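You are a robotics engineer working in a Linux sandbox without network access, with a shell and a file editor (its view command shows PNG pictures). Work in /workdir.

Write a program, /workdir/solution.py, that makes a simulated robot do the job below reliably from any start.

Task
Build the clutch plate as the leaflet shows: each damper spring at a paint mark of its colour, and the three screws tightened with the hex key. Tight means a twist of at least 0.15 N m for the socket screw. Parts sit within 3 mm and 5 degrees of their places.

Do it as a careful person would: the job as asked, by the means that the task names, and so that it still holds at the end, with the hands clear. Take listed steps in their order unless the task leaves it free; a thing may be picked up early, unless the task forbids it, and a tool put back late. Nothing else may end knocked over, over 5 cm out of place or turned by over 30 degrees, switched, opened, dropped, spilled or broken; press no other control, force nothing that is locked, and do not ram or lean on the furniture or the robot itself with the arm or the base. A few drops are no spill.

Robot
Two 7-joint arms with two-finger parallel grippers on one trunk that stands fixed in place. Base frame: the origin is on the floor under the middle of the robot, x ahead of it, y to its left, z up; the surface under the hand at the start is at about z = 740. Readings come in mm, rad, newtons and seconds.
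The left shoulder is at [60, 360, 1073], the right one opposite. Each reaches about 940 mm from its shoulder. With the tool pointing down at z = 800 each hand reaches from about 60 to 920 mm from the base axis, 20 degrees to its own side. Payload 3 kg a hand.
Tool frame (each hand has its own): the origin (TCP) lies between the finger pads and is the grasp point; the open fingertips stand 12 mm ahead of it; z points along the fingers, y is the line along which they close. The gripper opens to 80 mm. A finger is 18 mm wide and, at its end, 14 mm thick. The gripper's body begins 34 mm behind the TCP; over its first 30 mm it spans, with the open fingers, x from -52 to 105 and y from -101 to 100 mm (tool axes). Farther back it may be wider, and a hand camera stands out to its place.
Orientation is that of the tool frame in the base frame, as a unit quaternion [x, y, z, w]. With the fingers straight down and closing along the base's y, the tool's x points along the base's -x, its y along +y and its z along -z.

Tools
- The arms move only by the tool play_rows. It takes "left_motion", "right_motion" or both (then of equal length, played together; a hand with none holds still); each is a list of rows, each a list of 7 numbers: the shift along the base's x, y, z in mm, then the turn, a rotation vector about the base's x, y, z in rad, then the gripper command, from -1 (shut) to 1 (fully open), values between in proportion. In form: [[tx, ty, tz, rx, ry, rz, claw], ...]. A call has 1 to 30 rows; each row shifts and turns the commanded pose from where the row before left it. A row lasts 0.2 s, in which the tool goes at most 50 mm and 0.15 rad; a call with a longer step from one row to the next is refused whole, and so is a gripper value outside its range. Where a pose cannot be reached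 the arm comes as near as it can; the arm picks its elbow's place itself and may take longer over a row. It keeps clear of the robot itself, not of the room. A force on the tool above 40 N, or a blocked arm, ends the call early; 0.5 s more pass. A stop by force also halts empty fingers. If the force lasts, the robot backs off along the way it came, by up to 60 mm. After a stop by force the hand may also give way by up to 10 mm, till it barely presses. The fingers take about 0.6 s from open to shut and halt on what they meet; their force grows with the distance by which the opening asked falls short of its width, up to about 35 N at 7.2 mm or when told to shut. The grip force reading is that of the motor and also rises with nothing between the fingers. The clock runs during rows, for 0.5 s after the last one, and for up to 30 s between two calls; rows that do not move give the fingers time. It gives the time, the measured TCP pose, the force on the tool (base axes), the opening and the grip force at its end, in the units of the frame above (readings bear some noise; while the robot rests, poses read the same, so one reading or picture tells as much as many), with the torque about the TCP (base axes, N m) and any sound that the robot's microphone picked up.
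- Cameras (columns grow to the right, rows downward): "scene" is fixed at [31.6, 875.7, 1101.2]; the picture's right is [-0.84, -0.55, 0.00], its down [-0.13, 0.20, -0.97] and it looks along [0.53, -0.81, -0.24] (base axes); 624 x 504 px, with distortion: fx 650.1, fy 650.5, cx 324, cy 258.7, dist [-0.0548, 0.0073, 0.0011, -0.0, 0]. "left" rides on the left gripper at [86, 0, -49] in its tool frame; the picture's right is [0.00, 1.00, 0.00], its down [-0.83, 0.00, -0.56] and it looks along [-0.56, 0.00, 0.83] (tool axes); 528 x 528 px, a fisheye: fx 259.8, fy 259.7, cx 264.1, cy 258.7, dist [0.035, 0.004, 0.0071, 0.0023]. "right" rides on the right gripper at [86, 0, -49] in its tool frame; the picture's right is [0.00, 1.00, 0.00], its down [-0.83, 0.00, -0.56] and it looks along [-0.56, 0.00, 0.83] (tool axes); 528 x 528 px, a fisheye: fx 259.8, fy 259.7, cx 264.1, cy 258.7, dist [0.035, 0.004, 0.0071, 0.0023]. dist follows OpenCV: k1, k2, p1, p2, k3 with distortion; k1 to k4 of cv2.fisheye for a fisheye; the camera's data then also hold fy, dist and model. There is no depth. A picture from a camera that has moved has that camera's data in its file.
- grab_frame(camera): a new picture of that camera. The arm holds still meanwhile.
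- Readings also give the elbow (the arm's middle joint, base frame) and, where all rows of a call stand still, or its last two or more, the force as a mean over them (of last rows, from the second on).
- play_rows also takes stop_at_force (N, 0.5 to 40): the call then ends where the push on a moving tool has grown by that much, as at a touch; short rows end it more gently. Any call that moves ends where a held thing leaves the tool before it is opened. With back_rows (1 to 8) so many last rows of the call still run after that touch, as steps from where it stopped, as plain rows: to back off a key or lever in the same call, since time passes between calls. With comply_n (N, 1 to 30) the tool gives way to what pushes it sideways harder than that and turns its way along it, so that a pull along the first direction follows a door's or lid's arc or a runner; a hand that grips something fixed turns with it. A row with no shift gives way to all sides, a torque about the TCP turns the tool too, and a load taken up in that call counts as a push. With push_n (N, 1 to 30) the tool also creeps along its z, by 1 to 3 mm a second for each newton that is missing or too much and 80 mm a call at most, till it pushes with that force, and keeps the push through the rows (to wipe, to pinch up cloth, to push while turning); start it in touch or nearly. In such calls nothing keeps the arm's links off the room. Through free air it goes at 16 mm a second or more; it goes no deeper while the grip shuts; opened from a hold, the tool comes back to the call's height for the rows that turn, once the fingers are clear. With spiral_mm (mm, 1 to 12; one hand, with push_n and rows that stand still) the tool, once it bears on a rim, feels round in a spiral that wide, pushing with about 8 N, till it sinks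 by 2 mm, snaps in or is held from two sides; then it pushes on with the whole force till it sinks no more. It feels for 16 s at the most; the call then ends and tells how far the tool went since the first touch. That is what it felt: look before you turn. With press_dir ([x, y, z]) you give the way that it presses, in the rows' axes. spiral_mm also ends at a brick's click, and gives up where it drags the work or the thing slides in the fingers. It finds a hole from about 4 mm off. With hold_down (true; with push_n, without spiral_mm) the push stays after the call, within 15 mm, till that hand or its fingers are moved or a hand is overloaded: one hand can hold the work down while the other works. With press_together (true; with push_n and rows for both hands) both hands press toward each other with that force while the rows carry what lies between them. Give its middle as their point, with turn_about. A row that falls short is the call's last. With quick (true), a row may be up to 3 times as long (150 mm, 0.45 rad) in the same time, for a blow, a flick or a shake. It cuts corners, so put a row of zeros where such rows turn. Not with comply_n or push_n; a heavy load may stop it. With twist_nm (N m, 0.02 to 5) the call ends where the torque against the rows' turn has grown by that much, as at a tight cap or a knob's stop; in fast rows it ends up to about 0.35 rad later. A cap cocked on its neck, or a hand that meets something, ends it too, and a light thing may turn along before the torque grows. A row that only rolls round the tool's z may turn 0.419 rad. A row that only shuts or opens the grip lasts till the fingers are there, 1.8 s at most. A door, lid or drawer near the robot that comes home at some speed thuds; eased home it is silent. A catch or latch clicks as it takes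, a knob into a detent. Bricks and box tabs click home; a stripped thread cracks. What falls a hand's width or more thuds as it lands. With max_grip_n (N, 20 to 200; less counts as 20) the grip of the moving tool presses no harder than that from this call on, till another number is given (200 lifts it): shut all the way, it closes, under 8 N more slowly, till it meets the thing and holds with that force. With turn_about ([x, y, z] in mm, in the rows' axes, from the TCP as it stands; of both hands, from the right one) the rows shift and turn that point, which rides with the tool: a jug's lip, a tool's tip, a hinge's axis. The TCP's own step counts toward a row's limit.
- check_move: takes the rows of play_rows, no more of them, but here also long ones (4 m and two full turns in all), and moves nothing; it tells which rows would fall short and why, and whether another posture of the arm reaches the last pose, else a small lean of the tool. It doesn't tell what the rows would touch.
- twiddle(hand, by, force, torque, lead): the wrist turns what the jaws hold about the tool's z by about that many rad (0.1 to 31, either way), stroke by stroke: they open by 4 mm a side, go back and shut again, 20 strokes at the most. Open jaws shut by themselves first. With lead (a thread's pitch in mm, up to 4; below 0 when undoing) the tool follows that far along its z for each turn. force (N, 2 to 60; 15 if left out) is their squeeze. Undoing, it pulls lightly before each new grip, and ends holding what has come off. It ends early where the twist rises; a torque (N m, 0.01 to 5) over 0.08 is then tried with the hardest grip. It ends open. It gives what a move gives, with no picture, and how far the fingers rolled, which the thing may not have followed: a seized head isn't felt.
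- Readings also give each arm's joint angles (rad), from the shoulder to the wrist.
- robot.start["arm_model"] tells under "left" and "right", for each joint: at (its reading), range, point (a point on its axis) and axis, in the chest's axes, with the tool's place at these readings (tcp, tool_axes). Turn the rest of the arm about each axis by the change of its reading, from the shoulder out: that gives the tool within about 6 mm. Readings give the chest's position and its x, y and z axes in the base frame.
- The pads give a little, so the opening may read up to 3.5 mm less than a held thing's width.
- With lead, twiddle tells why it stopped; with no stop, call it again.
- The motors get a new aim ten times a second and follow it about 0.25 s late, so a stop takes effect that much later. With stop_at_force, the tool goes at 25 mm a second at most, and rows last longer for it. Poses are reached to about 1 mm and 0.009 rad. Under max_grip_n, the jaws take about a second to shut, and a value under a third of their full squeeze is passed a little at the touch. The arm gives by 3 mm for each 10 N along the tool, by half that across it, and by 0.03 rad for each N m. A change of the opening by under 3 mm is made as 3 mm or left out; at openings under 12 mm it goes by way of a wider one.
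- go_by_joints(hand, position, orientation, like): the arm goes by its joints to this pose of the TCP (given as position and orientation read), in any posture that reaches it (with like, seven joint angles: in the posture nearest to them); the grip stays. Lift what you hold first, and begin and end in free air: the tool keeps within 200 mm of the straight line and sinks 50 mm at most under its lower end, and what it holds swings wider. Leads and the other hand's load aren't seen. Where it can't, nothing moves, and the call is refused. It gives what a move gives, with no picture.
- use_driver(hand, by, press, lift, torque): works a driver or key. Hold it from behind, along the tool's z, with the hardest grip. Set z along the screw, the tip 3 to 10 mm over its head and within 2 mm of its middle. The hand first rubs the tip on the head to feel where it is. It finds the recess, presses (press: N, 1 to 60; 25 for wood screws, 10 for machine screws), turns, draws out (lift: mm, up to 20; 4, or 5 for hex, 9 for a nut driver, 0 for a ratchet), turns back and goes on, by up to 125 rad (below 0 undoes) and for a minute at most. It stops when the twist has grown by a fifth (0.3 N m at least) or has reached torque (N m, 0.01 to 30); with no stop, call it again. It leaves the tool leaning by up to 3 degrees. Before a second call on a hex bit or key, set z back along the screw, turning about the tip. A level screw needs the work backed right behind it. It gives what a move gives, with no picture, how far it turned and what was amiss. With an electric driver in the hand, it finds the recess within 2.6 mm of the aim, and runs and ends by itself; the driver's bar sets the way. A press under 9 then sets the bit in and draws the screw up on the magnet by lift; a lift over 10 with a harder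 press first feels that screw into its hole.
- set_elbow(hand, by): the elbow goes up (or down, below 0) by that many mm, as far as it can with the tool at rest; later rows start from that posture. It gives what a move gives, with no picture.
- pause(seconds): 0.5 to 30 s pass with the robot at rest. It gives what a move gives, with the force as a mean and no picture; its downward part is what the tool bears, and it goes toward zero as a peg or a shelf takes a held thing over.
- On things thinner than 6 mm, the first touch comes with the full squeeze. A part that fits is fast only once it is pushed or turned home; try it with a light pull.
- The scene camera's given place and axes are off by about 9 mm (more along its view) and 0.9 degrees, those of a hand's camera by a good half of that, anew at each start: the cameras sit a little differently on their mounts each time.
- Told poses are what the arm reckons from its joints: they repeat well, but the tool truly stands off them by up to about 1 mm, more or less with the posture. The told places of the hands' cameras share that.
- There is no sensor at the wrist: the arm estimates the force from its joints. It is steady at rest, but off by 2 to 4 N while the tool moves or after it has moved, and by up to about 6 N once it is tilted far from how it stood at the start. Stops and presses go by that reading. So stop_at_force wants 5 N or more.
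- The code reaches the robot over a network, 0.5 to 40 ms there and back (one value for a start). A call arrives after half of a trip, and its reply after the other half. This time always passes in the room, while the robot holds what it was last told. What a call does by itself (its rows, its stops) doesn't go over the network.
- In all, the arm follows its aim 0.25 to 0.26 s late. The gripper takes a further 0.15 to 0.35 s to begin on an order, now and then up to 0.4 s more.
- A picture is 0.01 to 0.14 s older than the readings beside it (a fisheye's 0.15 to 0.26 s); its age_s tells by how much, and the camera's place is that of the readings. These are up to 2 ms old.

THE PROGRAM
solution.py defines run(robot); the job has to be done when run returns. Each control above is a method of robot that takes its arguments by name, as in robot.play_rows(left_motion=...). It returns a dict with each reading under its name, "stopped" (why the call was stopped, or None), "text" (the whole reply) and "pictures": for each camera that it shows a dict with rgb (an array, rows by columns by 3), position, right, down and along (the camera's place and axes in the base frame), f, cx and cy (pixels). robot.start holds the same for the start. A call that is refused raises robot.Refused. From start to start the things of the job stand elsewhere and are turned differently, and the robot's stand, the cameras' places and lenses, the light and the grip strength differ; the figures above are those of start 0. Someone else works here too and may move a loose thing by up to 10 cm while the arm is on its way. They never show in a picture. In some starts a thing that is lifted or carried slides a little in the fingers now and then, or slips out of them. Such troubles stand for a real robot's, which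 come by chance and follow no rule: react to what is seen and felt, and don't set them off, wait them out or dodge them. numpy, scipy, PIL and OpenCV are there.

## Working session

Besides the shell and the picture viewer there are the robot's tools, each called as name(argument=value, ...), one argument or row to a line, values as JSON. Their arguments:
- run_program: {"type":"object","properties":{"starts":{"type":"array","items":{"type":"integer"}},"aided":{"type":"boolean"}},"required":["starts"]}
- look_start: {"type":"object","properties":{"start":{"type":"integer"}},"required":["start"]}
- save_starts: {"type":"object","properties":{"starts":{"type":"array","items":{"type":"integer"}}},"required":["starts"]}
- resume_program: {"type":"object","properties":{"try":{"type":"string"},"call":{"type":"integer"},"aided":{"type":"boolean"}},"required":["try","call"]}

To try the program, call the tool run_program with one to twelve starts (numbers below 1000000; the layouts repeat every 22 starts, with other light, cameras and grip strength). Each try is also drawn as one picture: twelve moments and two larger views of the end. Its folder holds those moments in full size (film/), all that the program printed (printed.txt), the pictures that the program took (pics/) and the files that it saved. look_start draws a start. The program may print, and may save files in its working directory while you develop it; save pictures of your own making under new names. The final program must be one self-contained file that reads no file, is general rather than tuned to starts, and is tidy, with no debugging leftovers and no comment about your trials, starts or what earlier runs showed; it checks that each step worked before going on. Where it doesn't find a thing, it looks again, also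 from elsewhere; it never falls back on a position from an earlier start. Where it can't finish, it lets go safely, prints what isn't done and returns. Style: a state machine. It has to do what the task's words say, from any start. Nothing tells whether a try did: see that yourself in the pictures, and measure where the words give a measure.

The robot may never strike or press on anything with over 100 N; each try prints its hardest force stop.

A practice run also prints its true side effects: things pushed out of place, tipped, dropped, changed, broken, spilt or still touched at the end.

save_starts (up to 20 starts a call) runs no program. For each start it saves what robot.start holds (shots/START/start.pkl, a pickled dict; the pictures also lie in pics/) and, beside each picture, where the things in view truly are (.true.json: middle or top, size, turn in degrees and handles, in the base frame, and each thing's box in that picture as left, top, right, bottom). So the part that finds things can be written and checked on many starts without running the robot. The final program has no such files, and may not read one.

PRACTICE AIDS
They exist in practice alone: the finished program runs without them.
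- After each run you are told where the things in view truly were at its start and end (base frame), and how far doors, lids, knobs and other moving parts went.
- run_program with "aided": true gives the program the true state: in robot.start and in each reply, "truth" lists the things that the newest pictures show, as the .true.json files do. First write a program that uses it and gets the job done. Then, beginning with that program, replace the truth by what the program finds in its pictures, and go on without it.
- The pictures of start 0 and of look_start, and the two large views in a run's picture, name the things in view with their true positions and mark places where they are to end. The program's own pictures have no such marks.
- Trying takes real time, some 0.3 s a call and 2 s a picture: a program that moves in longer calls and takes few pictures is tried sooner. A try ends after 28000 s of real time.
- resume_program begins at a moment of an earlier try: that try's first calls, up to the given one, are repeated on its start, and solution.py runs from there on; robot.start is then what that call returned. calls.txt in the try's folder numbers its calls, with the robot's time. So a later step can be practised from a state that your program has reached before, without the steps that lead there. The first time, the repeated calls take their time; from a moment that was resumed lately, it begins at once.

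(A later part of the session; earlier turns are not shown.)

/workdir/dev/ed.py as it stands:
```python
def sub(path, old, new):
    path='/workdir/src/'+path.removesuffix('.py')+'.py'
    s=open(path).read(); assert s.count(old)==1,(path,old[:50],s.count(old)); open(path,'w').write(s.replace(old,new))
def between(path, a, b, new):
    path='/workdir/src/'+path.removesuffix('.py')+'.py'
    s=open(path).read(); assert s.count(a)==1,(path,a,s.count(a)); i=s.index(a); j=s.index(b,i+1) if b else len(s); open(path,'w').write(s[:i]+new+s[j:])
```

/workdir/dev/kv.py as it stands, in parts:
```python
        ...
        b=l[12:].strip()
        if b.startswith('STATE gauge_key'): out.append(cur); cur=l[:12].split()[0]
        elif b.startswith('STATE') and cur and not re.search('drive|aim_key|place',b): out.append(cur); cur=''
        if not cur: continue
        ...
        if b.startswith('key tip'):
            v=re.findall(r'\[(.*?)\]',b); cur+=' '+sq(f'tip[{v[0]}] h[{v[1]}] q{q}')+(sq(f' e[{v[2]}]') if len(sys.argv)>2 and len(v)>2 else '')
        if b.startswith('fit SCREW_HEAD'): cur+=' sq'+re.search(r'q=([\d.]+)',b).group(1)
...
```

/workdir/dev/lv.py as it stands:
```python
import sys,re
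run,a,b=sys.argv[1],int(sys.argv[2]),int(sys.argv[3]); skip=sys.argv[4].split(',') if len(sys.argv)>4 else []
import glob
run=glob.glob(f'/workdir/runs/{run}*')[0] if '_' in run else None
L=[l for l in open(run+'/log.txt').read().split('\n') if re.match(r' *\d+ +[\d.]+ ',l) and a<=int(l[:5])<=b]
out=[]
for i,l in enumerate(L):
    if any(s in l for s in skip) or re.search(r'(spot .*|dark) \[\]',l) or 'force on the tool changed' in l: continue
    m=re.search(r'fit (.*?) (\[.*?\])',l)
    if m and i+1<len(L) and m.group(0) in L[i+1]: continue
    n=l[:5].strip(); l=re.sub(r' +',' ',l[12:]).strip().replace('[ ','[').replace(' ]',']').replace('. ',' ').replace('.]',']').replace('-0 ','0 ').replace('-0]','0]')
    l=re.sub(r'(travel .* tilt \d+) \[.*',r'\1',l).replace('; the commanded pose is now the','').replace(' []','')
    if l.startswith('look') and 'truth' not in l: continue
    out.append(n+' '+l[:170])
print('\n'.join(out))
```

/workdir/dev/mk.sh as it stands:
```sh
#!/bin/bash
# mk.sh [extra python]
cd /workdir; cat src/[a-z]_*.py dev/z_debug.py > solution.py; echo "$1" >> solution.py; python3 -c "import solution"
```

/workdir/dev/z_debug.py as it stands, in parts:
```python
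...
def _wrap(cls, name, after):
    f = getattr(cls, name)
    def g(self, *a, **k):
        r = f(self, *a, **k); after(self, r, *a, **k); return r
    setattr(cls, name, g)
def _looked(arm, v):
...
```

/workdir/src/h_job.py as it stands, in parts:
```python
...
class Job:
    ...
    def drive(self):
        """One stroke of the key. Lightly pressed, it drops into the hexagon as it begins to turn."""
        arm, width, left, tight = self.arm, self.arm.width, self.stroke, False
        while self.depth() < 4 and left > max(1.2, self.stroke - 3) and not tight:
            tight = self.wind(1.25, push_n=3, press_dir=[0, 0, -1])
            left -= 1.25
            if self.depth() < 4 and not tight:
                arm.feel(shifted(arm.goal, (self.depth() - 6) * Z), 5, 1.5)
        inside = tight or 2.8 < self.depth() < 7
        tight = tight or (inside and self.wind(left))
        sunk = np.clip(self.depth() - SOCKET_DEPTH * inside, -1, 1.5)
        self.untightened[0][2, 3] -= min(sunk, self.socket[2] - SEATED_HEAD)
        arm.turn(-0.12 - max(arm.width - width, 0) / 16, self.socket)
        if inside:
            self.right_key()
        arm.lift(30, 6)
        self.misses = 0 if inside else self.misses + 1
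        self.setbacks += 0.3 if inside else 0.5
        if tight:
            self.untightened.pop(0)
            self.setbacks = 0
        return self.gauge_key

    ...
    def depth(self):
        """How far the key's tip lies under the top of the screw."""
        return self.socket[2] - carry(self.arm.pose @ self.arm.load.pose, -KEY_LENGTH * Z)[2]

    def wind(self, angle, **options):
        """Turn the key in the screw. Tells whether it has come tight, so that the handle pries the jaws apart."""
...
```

run_program(
  starts=[132,133,134,135,140,141,138,146],
  aided=true,
)

```text
start 132: the program ran to its end; ended at 391 s after 277 calls; force stops 0; side effects: none; picture: runs/023_start132/film.png
truly, at the start (base frame, mm): splined hub middle [607.0, 332.0, 768.0], turned -90.0 degrees; damper cover middle [611.0, -266.0, 759.0], turned -179.0 degrees; friction washer middle [473.0, -120.0, 761.0], turned -90.0 degrees; friction washer middle [473.0, -270.0, 761.0], turned -90.0 degrees; blue preload ring middle [473.0, -195.0, 761.0], turned -90.0 degrees; red damper spring middle [560.0, 445.0, 762.0], turned -109.0 degrees; yellow damper spring middle [421.0, 405.0, 762.0], turned -90.0 degrees; red damper spring middle [472.0, 310.0, 762.0], turned -180.0 degrees; yellow damper spring middle [421.0, 337.0, 762.0], turned -90.0 degrees; red damper spring middle [483.0, 269.0, 762.0], turned -90.0 degrees; yellow damper spring middle [421.0, 269.0, 762.0], turned -90.0 degrees; socket screw middle [359.0, -36.0, 750.0], turned 148.0 degrees; socket screw middle [405.0, -158.0, 763.0], turned -90.0 degrees; socket screw middle [357.0, -198.0, 750.0], turned -165.0 degrees; long hex key middle [403.0, -280.0, 810.0], turned -90.0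 degrees; lined clutch disc middle [547.0, 70.0, 788.0], turned -90.0 degrees
truly, at the end (base frame, mm): splined hub middle [607.0, 332.0, 768.0], turned -90.0 degrees; damper cover middle [547.0, 70.0, 799.0], turned -90.0 degrees; friction washer middle [473.0, -120.0, 761.0], turned -90.0 degrees; friction washer middle [473.0, -270.0, 761.0], turned -90.0 degrees; blue preload ring middle [473.0, -195.0, 761.0], turned -90.0 degrees; red damper spring middle [560.0, 445.0, 762.0], turned -109.0 degrees; yellow damper spring middle [421.0, 405.0, 762.0], turned -90.0 degrees; red damper spring middle [472.0, 310.0, 762.0], turned -180.0 degrees; yellow damper spring middle [421.0, 337.0, 762.0], turned -90.0 degrees; red damper spring middle [483.0, 269.0, 762.0], turned -90.0 degrees; yellow damper spring middle [421.0, 269.0, 762.0], turned -90.0 degrees; socket screw middle [359.0, -36.0, 750.0], turned 148.0 degrees; socket screw middle [357.0, -198.0, 750.0], turned -165.0 degrees
t=392 real=1164 ['36:the cover is not where it was seen']

start 133: the program ran to its end; ended at 384 s after 270 calls; force stops 0; side effects: none; picture: runs/023_start133/film.png
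truly, at the start (base frame, mm): splined hub middle [515.0, 295.0, 768.0], turned 149.0 degrees; damper cover middle [507.0, -338.0, 759.0], turned -90.0 degrees; friction washer middle [373.0, -270.0, 761.0], turned -90.0 degrees; friction washer middle [373.0, -420.0, 761.0], turned -90.0 degrees; blue preload ring middle [373.0, -345.0, 761.0], turned -90.0 degrees; red damper spring middle [364.0, 219.0, 762.0], turned -13.0 degrees; yellow damper spring middle [313.0, 293.0, 762.0], turned 134.0 degrees; red damper spring middle [383.0, 187.0, 762.0], turned -90.0 degrees; yellow damper spring middle [321.0, 187.0, 762.0], turned -90.0 degrees; red damper spring middle [500.0, 150.0, 762.0], turned -157.0 degrees; yellow damper spring middle [321.0, 119.0, 762.0], turned -90.0 degrees; socket screw middle [305.0, -260.0, 763.0], turned -90.0 degrees; socket screw middle [252.0, -313.0, 746.0], turned -57.0 degrees; socket screw middle [305.0, -356.0, 763.0], turned -90.0 degrees; long hex key middle [303.0, -430.0, 810.0], turned -90.0 degrees; lined clutch disc middle [447.0, -80.0, 788.0], turned -90.0 degrees
truly, at the end (base frame, mm): splined hub middle [515.0, 295.0, 768.0], turned 149.0 degrees; damper cover middle [447.0, -80.0, 799.0], turned -90.0 degrees; friction washer middle [373.0, -270.0, 761.0], turned -90.0 degrees; friction washer middle [373.0, -420.0, 761.0], turned -90.0 degrees; blue preload ring middle [373.0, -345.0, 761.0], turned -90.0 degrees; red damper spring middle [364.0, 219.0, 762.0], turned -13.0 degrees; yellow damper spring middle [313.0, 293.0, 762.0], turned 134.0 degrees; red damper spring middle [383.0, 187.0, 762.0], turned -90.0 degrees; yellow damper spring middle [321.0, 187.0, 762.0], turned -90.0 degrees; red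 damper spring middle [500.0, 150.0, 762.0], turned -157.0 degrees; yellow damper spring middle [321.0, 119.0, 762.0], turned -90.0 degrees; socket screw middle [482.0, -19.0, 793.0], turned -90.0 degrees; socket screw middle [252.0, -313.0, 746.0], turned -57.0 degrees; socket screw middle [305.0, -356.0, 763.0], turned -90.0 degrees
t=384 real=1206 ['36:the cover is not where it was seen']

start 134: the program ran to its end; ended at 554 s after 403 calls; force stops 0; side effects: none; picture: runs/023_start134/film.png
truly, at the start (base frame, mm): splined hub middle [794.0, 338.0, 768.0], turned -76.0 degrees; damper cover middle [807.0, -288.0, 759.0], turned -90.0 degrees; friction washer middle [673.0, -220.0, 761.0], turned -90.0 degrees; friction washer middle [673.0, -370.0, 761.0], turned -90.0 degrees; blue preload ring middle [673.0, -295.0, 761.0], turned -90.0 degrees; red damper spring middle [662.0, 347.0, 762.0], turned 120.0 degrees; yellow damper spring middle [661.0, 285.0, 762.0], turned -72.0 degrees; red damper spring middle [683.0, 237.0, 762.0], turned -90.0 degrees; yellow damper spring middle [588.0, 220.0, 762.0], turned 111.0 degrees; red damper spring middle [683.0, 169.0, 762.0], turned -90.0 degrees; yellow damper spring middle [621.0, 169.0, 762.0], turned -90.0 degrees; socket screw middle [605.0, -210.0, 763.0], turned -90.0 degrees; socket screw middle [605.0, -258.0, 763.0], turned -90.0 degrees; socket screw middle [552.0, -286.0, 746.0], turned -124.0 degrees; long hex key middle [603.0, -380.0, 810.0], turned -90.0 degrees; lined clutch disc middle [747.0, -30.0, 788.0], turned -90.0 degrees
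truly, at the end (base frame, mm): splined hub middle [794.0, 338.0, 768.0], turned -76.0 degrees; damper cover middle [747.0, -29.0, 799.0], turned -90.0 degrees; friction washer middle [673.0, -220.0, 761.0], turned -90.0 degrees; friction washer middle [673.0, -370.0, 761.0], turned -90.0 degrees; blue preload ring middle [673.0, -295.0, 761.0], turned -90.0 degrees; red damper spring middle [662.0, 347.0, 762.0], turned 120.0 degrees; yellow damper spring middle [661.0, 285.0, 762.0], turned -72.0 degrees; red damper spring middle [683.0, 237.0, 762.0], turned -90.0 degrees; yellow damper spring middle [588.0, 220.0, 762.0], turned 111.0 degrees; red damper spring middle [683.0, 169.0, 762.0], turned -90.0 degrees; yellow damper spring middle [621.0, 169.0, 762.0], turned -90.0 degrees; socket screw middle [782.0, 31.0, 793.0], turned 94.0 degrees; socket screw middle [605.0, -258.0, 763.0], turned -90.0 degrees; socket screw middle [552.0, -286.0, 746.0], turned -124.0 degrees
t=554 real=1832 []

start 135: the program ran to its end; ended at 398 s after 296 calls; force stops 0; side effects: none; picture: runs/023_start135/film.png
truly, at the start (base frame, mm): splined hub middle [604.0, 408.0, 768.0], turned -142.0 degrees; damper cover middle [557.0, -188.0, 759.0], turned -90.0 degrees; friction washer middle [423.0, -120.0, 761.0], turned -90.0 degrees; friction washer middle [423.0, -270.0, 761.0], turned -90.0 degrees; blue preload ring middle [423.0, -195.0, 761.0], turned -90.0 degrees; red damper spring middle [412.0, 440.0, 762.0], turned -12.0 degrees; yellow damper spring middle [312.0, 511.0, 750.0], turned 34.0 degrees; red damper spring middle [433.0, 337.0, 762.0], turned -90.0 degrees; yellow damper spring middle [371.0, 337.0, 762.0],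 turned -90.0 degrees; red damper spring middle [433.0, 269.0, 762.0], turned -90.0 degrees; yellow damper spring middle [371.0, 269.0, 762.0], turned -90.0 degrees; socket screw middle [355.0, -110.0, 763.0], turned -90.0 degrees; socket screw middle [311.0, -134.0, 750.0], turned 176.0 degrees; clutch plate leaflet middle [795.0, 53.0, 873.0], turned -93.0 degrees; lined clutch disc middle [497.0, 70.0, 788.0], turned -90.0 degrees; clutch job board middle [485.0, 70.0, 761.0], turned -90.0 degrees
truly, at the end (base frame, mm): splined hub middle [604.0, 408.0, 768.0], turned -142.0 degrees; damper cover middle [497.0, 70.0, 799.0], turned -90.0 degrees; friction washer middle [423.0, -120.0, 761.0], turned -90.0 degrees; friction washer middle [423.0, -270.0, 761.0], turned -90.0 degrees; blue preload ring middle [423.0, -195.0, 761.0], turned -90.0 degrees; red damper spring middle [412.0, 440.0, 762.0], turned -12.0 degrees; yellow damper spring middle [312.0, 511.0, 750.0], turned 34.0 degrees; red damper spring middle [433.0, 337.0, 762.0], turned -90.0 degrees; yellow damper spring middle [371.0, 337.0, 762.0], turned -90.0 degrees; red damper spring middle [433.0, 269.0, 762.0], turned -90.0 degrees; yellow damper spring middle [371.0, 269.0, 762.0], turned -90.0 degrees; socket screw middle [427.0, 70.0, 793.0], turned 67.0 degrees; socket screw middle [311.0, -134.0, 750.0], turned 176.0 degrees; socket screw middle [317.0, -195.0, 747.0], turned -84.0 degrees
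t=398 real=1230 ['36:the cover is not where it was seen']

start 140: the program ran to its end; ended at 369 s after 258 calls; force stops 0; side effects: none; picture: runs/023_start140/film.png
truly, at the start (base frame, mm): splined hub middle [557.0, 282.0, 768.0], turned -90.0 degrees; damper cover middle [582.0, -335.0, 759.0], turned 75.0 degrees; friction washer middle [423.0, -170.0, 761.0], turned -90.0 degrees; friction washer middle [423.0, -320.0, 761.0], turned -90.0 degrees; blue preload ring middle [423.0, -245.0, 761.0], turned -90.0 degrees; red damper spring middle [502.0, 412.0, 762.0], turned -171.0 degrees; yellow damper spring middle [372.0, 400.0, 762.0], turned -121.0 degrees; red damper spring middle [401.0, 337.0, 762.0], turned 29.0 degrees; yellow damper spring middle [333.0, 335.0, 762.0], turned -105.0 degrees; red damper spring middle [431.0, 248.0, 762.0], turned 96.0 degrees; yellow damper spring middle [328.0, 266.0, 762.0], turned -98.0 degrees; socket screw middle [355.0, -208.0, 763.0], turned -90.0 degrees; socket screw middle [355.0, -256.0, 763.0], turned -90.0 degrees; clutch plate leaflet middle [797.0, 0.0, 873.0], turned -87.0 degrees; lined clutch disc middle [497.0, 20.0, 788.0], turned -90.0 degrees; clutch job board middle [485.0, 20.0, 761.0], turned -90.0 degrees
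truly, at the end (base frame, mm): splined hub middle [557.0, 282.0, 768.0], turned -90.0 degrees; damper cover middle [497.0, 20.0, 799.0], turned -90.0 degrees; friction washer middle [423.0, -170.0, 761.0], turned -90.0 degrees; friction washer middle [423.0, -320.0, 761.0], turned -90.0 degrees; blue preload ring middle [423.0, -245.0, 761.0], turned -90.0 degrees; red damper spring middle [502.0, 412.0, 762.0], turned -171.0 degrees; yellow damper spring middle [372.0, 400.0, 762.0], turned -121.0 degrees; red damper spring middle [401.0, 337.0, 762.0], turned 29.0 degrees; yellow damper spring middle [333.0, 335.0, 762.0], turned -105.0 degrees; red damper spring middle [431.0, 248.0, 762.0], turned 96.0 degrees; yellow damper spring middle [328.0, 266.0, 762.0], turned -98.0 degrees; socket screw middle [319.0, -79.0, 750.0], turned -116.0 degrees
t=369 real=1242 []

start 141: the program ran to its end; ended at 547 s after 420 calls; force stops 0; side effects: none; picture: runs/023_start141/film.png
truly, at the start (base frame, mm): splined hub middle [577.0, 271.0, 768.0], turned -170.0 degrees; damper cover middle [584.0, -434.0, 759.0], turned -91.0 degrees; friction washer middle [423.0, -270.0, 761.0], turned -90.0 degrees; friction washer middle [423.0, -420.0, 761.0], turned -90.0 degrees; blue preload ring middle [423.0, -345.0, 761.0], turned -90.0 degrees; red damper spring middle [433.0, 255.0, 762.0], turned -90.0 degrees; yellow damper spring middle [401.0, 307.0, 762.0], turned 156.0 degrees; red damper spring middle [433.0, 187.0, 762.0], turned -90.0 degrees; yellow damper spring middle [344.0, 200.0, 762.0], turned -129.0 degrees; red damper spring middle [496.0, 120.0, 762.0], turned 80.0 degrees; yellow damper spring middle [371.0, 119.0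, 762.0], turned -90.0 degrees; socket screw middle [303.0, -282.0, 746.0], turned -148.0 degrees; socket screw middle [355.0, -308.0, 763.0], turned -90.0 degrees; socket screw middle [298.0, -336.0, 746.0], turned 23.0 degrees; clutch plate leaflet middle [784.0, -71.0, 873.0], turned -91.0 degrees; long hex key middle [353.0, -430.0, 810.0], turned -90.0 degrees
truly, at the end (base frame, mm): splined hub middle [577.0, 271.0, 768.0], turned -170.0 degrees; damper cover middle [498.0, -80.0, 799.0], turned 30.0 degrees; friction washer middle [423.0, -270.0, 761.0], turned -90.0 degrees; friction washer middle [423.0, -420.0, 761.0], turned -90.0 degrees; blue preload ring middle [423.0, -345.0, 761.0], turned -90.0 degrees; red damper spring middle [433.0, 255.0, 762.0], turned -90.0 degrees; yellow damper spring middle [401.0, 307.0, 762.0], turned 156.0 degrees; red damper spring middle [433.0, 187.0, 762.0], turned -90.0 degrees; yellow damper spring middle [344.0, 200.0, 762.0], turned -129.0 degrees; red damper spring middle [496.0, 120.0, 762.0], turned 80.0 degrees; yellow damper spring middle [371.0, 119.0, 762.0], turned -90.0 degrees; socket screw middle [303.0, -282.0, 746.0], turned -148.0 degrees; socket screw middle [427.0, -80.0, 793.0], turned -164.0 degrees; socket screw middle [298.0, -336.0, 746.0], turned 23.0 degrees
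t=547 real=1633 []

start 138: the program ran to its end; ended at 367 s after 257 calls; force stops 0; side effects: none; picture: runs/023_start138/film.png
truly, at the start (base frame, mm): splined hub middle [757.0, 182.0, 768.0], turned -90.0 degrees; damper cover middle [783.0, -423.0, 759.0], turned 99.0 degrees; friction washer middle [623.0, -270.0, 761.0], turned -90.0 degrees; friction washer middle [623.0, -420.0, 761.0], turned -90.0 degrees; blue preload ring middle [623.0, -345.0, 761.0], turned -90.0 degrees; red damper spring middle [708.0, 403.0, 750.0], turned -1.0 degrees; yellow damper spring middle [590.0, 293.0, 762.0], turned -130.0 degrees; red damper spring middle [633.0, 187.0, 762.0], turned -90.0 degrees; yellow damper spring middle [571.0, 187.0, 762.0], turned -90.0 degrees; red damper spring middle [633.0, 119.0, 762.0], turned -90.0 degrees; yellow damper spring middle [571.0, 119.0, 762.0], turned -90.0 degrees; socket screw middle [526.0, -259.0, 758.0], turned -15.0 degrees; socket screw middle [555.0, -308.0, 763.0], turned -90.0 degrees; socket screw middle [555.0, -356.0, 763.0], turned -90.0 degrees; long hex key middle [553.0, -430.0, 810.0], turned -90.0 degrees; lined clutch disc middle [697.0, -80.0, 788.0], turned -90.0 degrees
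truly, at the end (base frame, mm): splined hub middle [757.0, 182.0, 768.0], turned -90.0 degrees; damper cover middle [697.0, -80.0, 799.0], turned 30.0 degrees; friction washer middle [623.0, -270.0, 761.0], turned -90.0 degrees; friction washer middle [623.0, -420.0, 761.0], turned -90.0 degrees; blue preload ring middle [623.0, -345.0, 761.0], turned -90.0 degrees; red damper spring middle [708.0, 403.0, 750.0], turned -1.0 degrees; yellow damper spring middle [590.0, 293.0, 762.0], turned -130.0 degrees; red damper spring middle [633.0, 187.0, 762.0], turned -90.0 degrees; yellow damper spring middle [571.0, 187.0, 762.0], turned -90.0 degrees; red damper spring middle [633.0, 119.0, 762.0], turned -90.0 degrees; yellow damper spring middle [571.0, 119.0, 762.0], turned -90.0 degrees; socket screw middle [526.0, -259.0, 758.0], turned -15.0 degrees; socket screw middle [555.0, -356.0, 763.0], turned -90.0 degrees
t=367 real=1182 []

start 146: the program ran to its end; ended at 344 s after 246 calls; force stops 0; side effects: none; picture: runs/023_start146/film.png
truly, at the start (base frame, mm): splined hub middle [607.0, 232.0, 768.0], turned -90.0 degrees; damper cover middle [621.0, -354.0, 759.0], turned -167.0 degrees; friction washer middle [473.0, -220.0, 761.0], turned -90.0 degrees; friction washer middle [473.0, -370.0, 761.0], turned -90.0 degrees; blue preload ring middle [473.0, -295.0, 761.0], turned -90.0 degrees; red damper spring middle [466.0, 354.0, 762.0], turned 154.0 degrees; yellow damper spring middle [412.0, 366.0, 762.0], turned 22.0 degrees; red damper spring middle [444.0, 264.0, 762.0], turned 173.0 degrees; yellow damper spring middle [385.0, 215.0, 762.0], turned 172.0 degrees; red damper spring middle [483.0, 169.0, 762.0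], turned -90.0 degrees; yellow damper spring middle [421.0, 169.0, 762.0], turned -90.0 degrees; socket screw middle [405.0, -210.0, 763.0], turned -90.0 degrees; socket screw middle [405.0, -258.0, 763.0], turned -90.0 degrees; socket screw middle [368.0, -321.0, 750.0], turned -162.0 degrees; long hex key middle [403.0, -380.0, 810.0], turned -90.0 degrees; lined clutch disc middle [547.0, -30.0, 788.0], turned -90.0 degrees
truly, at the end (base frame, mm): splined hub middle [607.0, 232.0, 768.0], turned -90.0 degrees; damper cover middle [547.0, -30.0, 799.0], turned -90.0 degrees; friction washer middle [473.0, -220.0, 761.0], turned -90.0 degrees; friction washer middle [473.0, -370.0, 761.0], turned -90.0 degrees; blue preload ring middle [473.0, -295.0, 761.0], turned -90.0 degrees; red damper spring middle [466.0, 354.0, 762.0], turned 154.0 degrees; yellow damper spring middle [412.0, 366.0, 762.0], turned 22.0 degrees; red damper spring middle [444.0, 264.0, 762.0], turned 173.0 degrees; yellow damper spring middle [385.0, 215.0, 762.0], turned 172.0 degrees; red damper spring middle [483.0, 169.0, 762.0], turned -90.0 degrees; yellow damper spring middle [421.0, 169.0, 762.0], turned -90.0 degrees; socket screw middle [582.0, -90.0, 793.0], turned -136.0 degrees; socket screw middle [405.0, -258.0, 763.0], turned -90.0 degrees; socket screw middle [368.0, -321.0, 750.0], turned -162.0 degrees
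t=344 real=1065 []
```

```bash
cd /workdir; python3 dev/kv.py 023 | cut -c1-170
```

```text
023_start132
174 tip[-0.7 1.1 108.] h[-0.5 -0. 0.] q0.73
194 tip[0. 1.9 108.] h[-0.4 -0. 0.] q0.87
214 tip[-0.1 2.4 107.8] h[-0.4 -0. -0.2] q0.89
235 tip[-1.7 4. 107.7] h[-0.9 -0. -0.2] q0.90
256 tip[-2.3 4.8 107.1] h[-0.9 -0. -0.8] q0.90 PLACE tip[-2.1 4.6 107.1] h[-0.7 -0. -0.8] q0.89
023_start133
172 tip[-0.1 32.9 101.8] h[-0.8 -0.3 -0.9] q0.93
191 tip[-0.9 36.8 100.7] h[-0.8 -0.2 -0.8] q0.95
209 tip[-2. 35.7 101.1] h[-1.1 -0.2 -0.7] q0.94
229 tip[11.1 24.8 101.5] h[-5.9 -1.1 -1.9] q0.89
249 tip[-4.7 35. 100.5] h[-2.5 -0.9 -1.3] q0.96 PLACE tip[-4.5 34.7 100.6] h[-3.9 -0.9 -1.4] q0.87
023_start134
153 tip[14.9 -3.5 106.3] h[-0.2 -0. -0.6] q0.93
169 tip[15.7 -3.8 106.5] h[0.2 -0. -0.3] q0.96
186 tip[18.7 -0.5 105.7] h[0.2 -0. -0.7] q0.98
203 tip[19.1 -0.5 105.6] h[0.2 -0. -0.7] q0.98
220 tip[20.1 -1.3 105.3] h[0.3 -0. -0.9] q0.95
236 tip[21.6 -6.1 104.8] h[0.5 -0. -0.9] q0.96
254 tip[18. -1.3 105.5] h[0. -0. -1.] q0.94
272 tip[19.4 -2.3 104.8] h[0.2 -0. -1.4] q0.92
292 tip[18.4 -2.8 105.1] h[-0. -0. -1.3] q0.88
310 tip[20.6 -3. 104.4] h[0.2 -0. -1.6] q0.92
328 tip[20.7 -3. 104.3] h[0.2 -0. -1.7] q0.95
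346 tip[20.6 -3.8 104.4] h[0.1 -0. -1.6] q0.96
365 tip[19.8 -0.3 104.5] h[0.5 -0. -1.7] q0.84
383 tip[21.2 -2.3 104.2] h[0.3 -0. -1.7] q0.95 PLACE tip[21.3 -2.5 104.2] h[-0.3 -0. -1.6] q0.98
023_start135
167 tip[-0.5 18.2 106.5] h[-0.5 -0. 0.] q0.92
187 tip[0.4 18.5 106.2] h[-0.5 -0.1 -0.2] q0.94
203 tip[0.3 19.5 105.8] h[-0.5 -0.1 -0.4] q0.92
219 tip[0.5 19.7 106.] h[-0.6 -0.1 -0.2] q0.90
237 tip[1.3 19.9 105.6] h[-0.6 -0.1 -0.5] q0.88
255 tip[0.3 20.1 105.4] h[-0.4 -0.2 -0.7] q0.88
275 tip[-0.1 20.6 104.2] h[1.9 -0.4 -1.8] q0.89 PLACE tip[0.8 20.6 104.2] h[2.3 -0.4 -1.8] q0.86
023_start138
156 tip[-1. 0.5 107.4] h[-0.4 -0. -0.6] q0.84
177 tip[-0.9 0.5 107.1] h[-0.2 -0. -0.9] q0.82
196 tip[-0.6 1.1 106.8] h[-0.3 -0. -1.2] q0.93
215 tip[-2. 2.5 106.8] h[-0.3 -0. -1.2] q0.92
236 tip[-3.1 2.5 105.9] h[-0.4 -0. -2.] q0.89 PLACE tip[-2.7 2.3 105.9] h[-0.2 -0. -2.] q0.91
023_start140
152 tip[-1.1 19.5 106.] h[-1.6 -0. -0.3] q0.88
171 tip[-0.9 20.1 105.6] h[-1.2 -0.1 -0.5] q0.90
188 tip[-2.1 21.3 105.6] h[-1.4 -0. -0.3] q0.97
203 tip[-2.3 21.6 105.4] h[-1.5 -0.1 -0.4] q0.95
218 tip[-3.4 21.6 105.5] h[-1.4 -0. -0.3] q0.97
237 tip[-3.3 21.7 105.4] h[-1. -0.1 -0.4] q0.86 PLACE tip[-3.3 21.6 105.4] h[-0.9 -0.1 -0.4] q0.93
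023_start141
151 tip[-0.3 18.2 106.2] h[-0.5 -0. -0.3] q0.91
169 tip[0.2 18.4 106.1] h[-0.4 -0.1 -0.4] q0.89
187 tip[-0.5 18.6 106.] h[-0.9 -0.1 -0.4] q0.93
203 tip[0. 18.5 105.9] h[-0.5 -0.1 -0.5] q0.95
221 tip[0.4 18.4 105.9] h[-0.6 -0.1 -0.5] q0.94
239 tip[0.1 18.1 106.1] h[-0.6 -0.1 -0.4] q0.96
256 tip[0.8 17.7 105.8] h[-0.7 -0.1 -0.7] q0.88
275 tip[1.3 17.2 105.9] h[-0.5 -0.1 -0.7] q0.93
292 tip[2. 16.7 106.] h[-0.8 -0.1 -0.7] q0.91
310 tip[2.8 16.2 105.8] h[-0.6 -0.1 -0.9] q0.85
328 tip[3.1 16.2 105.6] h[-0.5 -0.2 -1.1] q0.93
346 tip[3.8 16.3 105.6] h[-0.7 -0.2 -1.1] q0.96
367 tip[0.1 17.7 104.9] h[-0.6 -0.3 -1.6] q0.94
383 tip[0.2 19.3 104.4] h[-0.8 -0.3 -1.8] q0.95
400 tip[-0.1 19.6 104.1] h[0.1 -0.3 -2.] q0.92 PLACE tip[0.3 19.6 104.1] h[0.1 -0.3 -2.] q0.95
023_start146
146 tip[-1.3 1. 107.5] h[-0.3 -0. -0.5] q0.86
167 tip[-1.8 0.7 107.4] h[-0.4 -0. -0.6] q0.82
186 tip[-1.3 0.8 107.3] h[-0.3 -0. -0.7] q0.80
205 tip[-1.6 1.6 107.1] h[-0.2 -0. -0.9] q0.82
225 tip[-3.3 1.6 106.3] h[-0.4 -0. -1.6] q0.76 PLACE tip[-2.7 1.5 106.4] h[-0.4 -0. -1.6] q0.93
```

```bash
cd /workdir; sed -i "s/if b.startswith('STATE gauge_key'): out.append(cur); cur=l\[:12\].split()\[0\]/if b.startswith('STATE gauge_key'): out.append(cur); cur=l[:12].split()[0]/" dev/kv.py; sed -n '/STATE gauge_key/,$p' runs/023_start146/log.txt | sed -n 1,40p | cut -c1-170
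```

```text
 146  184.6 STATE gauge_key hex key 1
 150  194.7   travel right [ 605.7 -131.4  910.2] yaw 160 tilt 0 [ 0.3  0.3  0.1  2.1 -0.1  0.7 -2.3]
 152  197.6    ! play_rows stopped in row 8 (right hand): the force on the tool changed by as much as was asked; the  []
 152  197.6   feel [ 605.7 -131.4  878.2] off [0.7 0.4 9.6] F [-1.7, 1.1, 1.1] w 14.8
 155  199.3   look right [ 606.2 -131.3  895.2] w 14.8 truth-load [  0.2  -0.8 -49.3] y160.0 t0
 155  199.3    fit KEY_HANDLE [155] q=0.33 [ 605.9 -131.2  895.7] d [ 0.1 -0.   0. ] deg [0. 0. 0.]
 155  199.3    fit KEY_SHAFT [155] q=0.82 [ 605.9 -131.2  895.7] d [0. 0. 0.] deg [ 0.  -0.4 -0.4]
 155  199.3    fit KEY_HANDLE [155] q=0.29 [ 605.9 -131.2  895.7] d [-0.  0.  0.] deg [-0. -0. -0.]
 155  199.3    fit KEY_SHAFT [155] q=0.86 [ 605.9 -131.2  895.7] d [0. 0. 0.] deg [-0.  0.  0.]
 155  199.3   key tip in tool [ -1.3   1.  107.5] handle [-0.3 -0.  -0.5] err [ -0.6   0.4 -49.7] [([582.0, -90.0, 796.0], 12.0, 0), ([606.0, -132.0, 846.0], 160.0, 0)]
 155  199.3 STATE g hex key 1
 157  201.6   travel right [581.2 -90.3 943. ] yaw 170 tilt 1 [ 0.3  0.3  0.2  2.1 -0.1  0.8 -2.4]
 159  202.6   look right [581.  -90.2 942.5] w 14.8 truth-load [  0.3  -0.9 -50. ] y170.0 t0
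 159  202.6    fit SCREW_HEAD [159] q=0.56 [582.2 -89.9 795.4] d [0.7 0.4 0. ] deg [ 0. -0. -0.]
 161  205.1    ! play_rows stopped in row 6 (right hand): the force on the tool changed by as much as was asked; the  []
 161  205.1   feel [582.6 -89.9 905.5] off [-0.2 -0.5  6.3] F [-0.1, 0.0, -0.1] w 14.8
 161  205.1   touch depth 1.2 tip off [-0.8 -0.2 -1.2] socket [582.2 -89.9 805.4] [([582.0, -90.0, 796.0], 12.0, 0), ([581.0, -91.0, 893.0], 170.0, 0)]
 161  205.1 STATE drive hex key 1
 162  208.2   turn 1.25 off [-0.1 -0.2  0.9] z 909.5 F [-0.3, 0.4, 3.2] M [0.05, 0.05, 0.0] w 14.8 q7 -1.22 True
 162  208.2   wind False depth 3.5 stroke 4.4
 163  209.1   feel [581.8 -90.2 906.1] off [ 0.1 -0.3  1.6] F [0.4, 1.4, 3.5] w 14.8
 165  218.5   turn 3.11 off [-0.5 -0.3  1.8] z 907.2 F [-0.1, 1.5, 5.2] M [-0.26, 0.0, 0.13] w 14.8 q7 1.71 True
 165  218.5   wind False depth 5.8 stroke 4.4
 166  219.2   turn -0.12 off [-0.6 -0.2  1.7] z 907.1 F [-1.5, 2.0, 2.0] M [-0.16, -0.26, 0.08] w 14.8 q7 1.61 True
 167  220.7 STATE gauge_key hex key 1
 171  230.3   travel right [ 605.6 -131.4  909.8] yaw 160 tilt 1 [ 0.3  0.3  0.1  2.1 -0.1  0.7 -2.4]
 173  233.1    ! play_rows stopped in row 8 (right hand): the force on the tool changed by as much as was asked; the  []
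 173  233.1   feel [ 605.6 -131.4  877.8] off [ 0.2 -0.1  9.9] F [-0.2, 0.3, -0.1] w 14.8
 176  234.8   look right [ 605.8 -131.6  895.5] w 14.8 truth-load [  0.5  -0.5 -50. ] y160.0 t0
 176  234.8    fit KEY_HANDLE [176] q=0.30 [ 605.3 -131.4  896.1] d [-0.1  0.  -0. ] deg [ 0.  0. -0.]
 176  234.8    fit KEY_SHAFT [176] q=0.78 [ 605.3 -131.4  896.1] d [0. 0. 0.] deg [-0.  -0.2  0.2]
 176  234.8    fit KEY_HANDLE [176] q=0.29 [ 605.4 -131.5  896.1] d [ 0. -0.  0.] deg [ 0.  0. -0.]
 176  234.8    fit KEY_SHAFT [176] q=0.82 [ 605.4 -131.5  896.1] d [0. 0. 0.] deg [ 0. -0. -0.]
 176  234.8   key tip in tool [ -1.8   0.7 107.4] handle [-0.4 -0.  -0.6] err [ -0.6   0.3 -50.1] [([582.0, -90.0, 795.0], 144.0, 0), ([606.0, -132.0, 846.0], 160.0, 0)]
 176  234.8 STATE g hex key 1
 178  237.0   travel right [581.1 -90.3 942. ] yaw 170 tilt 1 [ 0.3  0.3  0.2  2.1 -0.1  0.8 -2.4]
 180  238.1   look right [581.2 -89.7 941.4] w 14.8 truth-load [  0.2  -0.4 -50. ] y170.0 t0
 180  238.1    fit SCREW_HEAD [180] q=0.66 [581.5 -90.  794.6] d [-0.1  0.3  0. ] deg [ 0. -0. -0.]
 182  240.8    ! play_rows stopped in row 7 (right hand): the force on the tool changed by as much as was asked; the  []
 182  240.8   feel [581.9 -90.1 904.5] off [-0.   0.3  2.6] F [-0.9, -0.4, 2.3] w 14.8
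```

```bash
cd /workdir; sed -i "s/not re.search('drive|aim_key|place',b)/not re.search('drive|aim_key|place|STATE g ',b)/; s/cur+=' '+sq(f'tip\[{v\[0\]}\] h\[{v\[1\]}\] q{q}')/cur+=' '+sq(f'tip[{v[0]}] q{q}')/" dev/kv.py; sed -i 's/    setattr(cls, name, g)/    g.__name__ = name; setattr(cls, name, g)/' dev/z_debug.py; python3 dev/kv.py 023 | sed 's/tip\[[^]]*\] q[0-9.]*//' | cut -c1-110 | awk '/^023/{printf "\n%s:",$0; next}{printf " |%s",$0}' | sed 's/  */ /g'; echo; grep -h "touch depth" runs/023*/log.txt | cut -c15-100 | head -0; python3 dev/lv.py 023_start133 205 250 "fit" | cut -c1-190
```

```text
023_start132: |174 sq0.54 T2.1 d4.7 d5.2 |194 sq0.74 T2.2 d6.6 d7.1 |214 sq0.76 T1.8 d1.8 d4.1 d4.7 |235 sq0.82 T1.6 d4.5 STOP STOP TIGHT d4.1 |256 PLACE tip[-2.1 4.6 107.1] q0.89
023_start133: |172 sq0.90 T5.2 d5.7 |191 sq0.88 T5.3 d5.5 |209 sq0.74 T5.7 d6.0 |229 sq0.92 T4.6 STOP STOP TIGHT d3.7 |249 PLACE tip[-4.5 34.7 100.6] q0.87
023_start134: |153 sq0.80 T0.6 |169 sq0.78 T1.2 d3.8 d5.1 |186 sq0.82 T1.0 d5.1 d5.1 |203 sq0.88 T1.2 d4.1 d4.8 |220 sq0.84 T0.3 d0.3 |236 sq0.76 T1.4 d4.0 d5.3 |254 sq0.80 T0.3 d2.9 d5.0 |272 sq0.76 T0.9 STOP d3.9 d4.9 |292 sq0.88 T1.5 d3.9 d5.2 |310 sq0.90 T1.2 d3.4 d5.3 |328 sq0.86 T0.7 d3.4 d4.8 |346 sq0.86 T0.3 d3.9 d5.3 |365 sq0.84 T1.3 STOP d4.7 TIGHT d4.3 |383 PLACE tip[21.3 -2.5 104.2] q0.98
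023_start135: |167 sq0.76 T1.6 d1.8 d2.1 |187 sq0.88 T4.4 d4.7 |203 sq0.90 T0.9 d5.1 d5.3 |219 sq0.84 T1.3 d5.1 d5.4 |237 sq0.82 T1.0 d5.1 d5.3 |255 sq0.60 T1.1 d5.1 STOP STOP TIGHT d5.7 |275 PLACE tip[0.8 20.6 104.2] q0.86
023_start138: |156 sq0.58 T1.5 d5.2 d5.0 |177 sq0.62 T5.4 d6.4 |196 sq0.64 T4.9 d4.6 |215 sq0.58 T6.3 STOP STOP TIGHT d7.3 |236 PLACE tip[-2.7 2.3 105.9] q0.91
023_start140: |152 sq0.80 T1.4 d3.9 d5.7 |171 sq0.70 T0.6 d4.7 d5.3 |188 sq0.74 T5.2 d5.7 |203 sq0.80 T4.7 d5.1 |218 sq0.70 T1.5 d5.0 STOP STOP TIGHT d5.6 |237 PLACE tip[-3.3 21.6 105.4] q0.93
023_start141: |151 sq0.86 T1.5 d5.5 d5.8 |169 sq0.84 T1.2 d4.4 d4.6 |187 sq0.86 T1.6 d5.5 d5.6 |203 sq0.84 T1.1 d3.4 d5.0 |221 sq0.88 T1.0 d3.5 d5.1 |239 sq0.76 T1.4 d5.3 d5.3 |256 sq0.76 T0.7 d3.2 d5.0 |275 sq0.84 T1.1 d5.3 d5.3 |292 sq0.88 T1.1 d4.8 d4.9 |310 sq0.78 T1.1 d3.4 d5.2 |328 sq0.90 T1.0 d4.9 d5.0 |346 sq0.84 T1.3 d5.3 STOP d5.5 |367 sq0.86 T1.2 |383 sq0.84 T1.2 STOP TIGHT d3.4 |400 PLACE tip[0.3 19.6 104.1] q0.95
023_start146: |146 sq0.56 T1.2 d3.5 d5.8 |167 sq0.66 T4.9 d4.7 |186 sq0.64 T5.8 d6.8 |205 sq0.66 T5.0 STOP STOP TIGHT d5.9 |225 PLACE tip[-2.7 1.5 106.4] q0.93
205 feel [482.4 -19.7 904.4] off [0.1 -0.3 2.2] F [-0.3, 0.1, 0.2] w 14.9
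205 touch depth 5.3 tip off [-0.1 -0.3 -5.3] socket [481.6 -19.5 804.7] [([482.0, -19.0, 794.0], 78.0, 0), ([482.0, -19.0, 893.0], 160.0, 0)]
205 STATE drive hex key 1
207 turn 4.19 off [0.4 0.4 0.6] z 906.4 F [-0.5, -0.5, -0.4] M [0.17, 0.03, 0.08] w 14.9 q7 1.6 True
207 wind False depth 5.5 stroke 4.2
208 turn -0.12 off [0.4 0.5 1.1] z 906.9 F [-0.3, -0.1, -1.8] M [0.13, 0.0, 0.1] w 14.9 q7 1.52 True
209 STATE gauge_key hex key 1
213 travel right [506.5 21.5 909.5] yaw 160 tilt 20
215 feel [506.5 21.5 877.5] off [0.3 1.1 10] F [-1.1, 0.3, -0.8] w 14.9
218 look right [506.6 22.3 895] w 14.9 truth-load [0.2 0.5 -49.8] y160.0 t1
218 key tip in tool [-2 35.7 101.1] handle [-1.1 -0.2 -0.7] err [-0.5 0.1 -49.7] [([482.0, -19.0, 794.0], -162.0, 0), ([506.0, 23.0, 846.0], 160.0, 1)]
218 STATE g hex key 1
220 travel right [481.1 -19.5 941.4] yaw 160 tilt 19
222 look right [481.1 -19.6 941.7] w 14.9 truth-load [1 0.3 -49.4] y160.0 t0
224 feel [482.8 -20 903.9] off [0.2 -0.2 1.8] F [-1.7, 0.4, 0.2] w 14.9
224 touch depth 5.7 tip off [0.2 -0.3 -5.7] socket [481.8 -19.7 804.1] [([482.0, -19.0, 794.0], -162.0, 0), ([481.0, -19.0, 893.0], 160.0, 0)]
224 STATE drive hex key 1
226 turn 4.19 off [0.3 -0.4 0.5] z 905.4 F [-0.8, -0.5, 0.0] M [0.16, -0.15, 0.09] w 14.9 q7 1.68 True
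226 wind False depth 6.0 stroke 4.2
227 turn -0.12 off [0.5 -0.1 0.3] z 905.2 F [-0.2, -0.2, -1.2] M [0.11, 0.07, 0.09] w 14.9 q7 1.59 True
229 STATE gauge_key hex key 1
232 travel right [506.6 21.1 909.6] yaw 140 tilt 22
234 feel [506.6 21.1 877.6] off [-0.1 0.1 7.5] F [-0.3, 0.4, 0.8] w 14.9
237 look right [506.4 21.1 893.1] w 14.9 truth-load [8.5 1.3 -47.8] y138.0 t10
237 key tip in tool [11.1 24.8 101.5] handle [-5.9 -1.1 -1.9] err [-2.4 0.5 -50.7] [([482.0, -19.0, 793.0], -42.0, 0), ([514.0, 23.0, 846.0], 138.0, 10)]
237 STATE g hex key 1
239 travel right [476.8 -19.1 938] yaw 162 tilt 17
241 look right [477.3 -19.4 937.9] w 14.9 truth-load [2.7 -0.9 -51] y161.0 t3
243 feel [486.8 -21.8 900.5] off [0.8 -0.1 2.9] F [-0.5, 1.7, 1.5] w 15.0
243 touch depth 4.6 tip off [0.8 0.1 -4.6] socket [481.8 -19.5 803] [([482.0, -19.0, 793.0], -42.0, 0), ([475.0, -18.0, 890.0], 161.0, 3)]
243 STATE drive hex key 1
244 ! play_rows stopped in row 6 (right hand): the torque grew by the amount asked; the commanded pose is
244 turn 2.44 off [0 0 0] z 903.6 F [-1.2, -1.1, -0.2] M [-0.07, 0.05, 0.19] w 15.0 q7 -2.08 False
245 turn 0.25 off [0 1.1 0.1] z 903.7 F [-1.4, 2.2, 1.2] M [-0.22, 0.04, 0.39] w 15.2 q7 -1.76 True
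246 ! play_rows stopped in row 5 (right hand): the torque grew by the amount asked; the commanded pose is
246 turn 1.72 off [0 0 0] z 904.3 F [1.0, 1.1, 0.9] M [-0.27, -0.18, 0.46] w 17.8 q7 -1.24 False
246 wind True depth 3.7 stroke 2.4
247 turn -0.3 off [-0.3 -0.3 -0.6] z 903.7 F [1.0, 0.9, 0.4] M [-0.1, 0.02, -0.13] w 15.0 q7 -1.72 True
249 STATE gauge_key hex key 1
```

```bash
cd /workdir/dev; cat > p3.py <<'E'
from ed import *
sub('h_job','''        while self.depth() < 4 and left > max(1.2, self.stroke - 3) and not tight:
            tight = self.wind(1.25, push_n=3, press_dir=[0, 0, -1])
''','''        while self.depth() < 4 and left > max(0.4, self.stroke - 3) and not tight:
            tight = self.wind(min(left, 1.25), push_n=3, press_dir=[0, 0, -1])
''')
E
python3 p3.py; cd ..; python3 dev/lv.py 023_start132 28 45 | cut -c1-170; dev/mk.sh
```

```text
29 spot cover [(0.81, [611.0, -266.0])]
30 travel right [669.1 -267.2 848.6] yaw 0 tilt 0
32 spot cover [(0.86, [611.0, -266.0])]
32 fit cover [32] q=0.58 [611.1 -265.8 754.8] d [-0.3 0.1 0] deg [0 0 0.7]
32 aim cover [611.1 -265.8 754.8] axis [30.7 0] cost 0.4 hold 3 0 slant 0 truth [([611.0, -266.0, 759.0], 0)]
32 STATE pick cover 3
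33 grip right 65.9 -> 66.1
34 travel right [611.1 -265.8 800.3] yaw 1 tilt 0
36 fit cover [32, 36] q=0.35 [611.1 -265.8 754.8] d [0 -0.1 0] deg [0 0 0]
36 fit cover [36] q=0.15 [611.1 -265.8 754.9] d [0 0 0.1] deg [0 0 0]
36 MISSED the cover is not where it was seen
36 TROUBLE the cover is not where it was seen
36 STATE recover cover 3
38 STATE find cover 3
39 travel right [669.1 -267.2 848.6] yaw 0 tilt 0
41 MISSED the cover is not where it was seen
42 travel right [505.1 -171.2 996.1] yaw 0 tilt 0
44 spot cover [(0.81, [613.0, -166.0])]
45 travel right [670.7 -173.2 848.6] yaw -6 tilt 0
```

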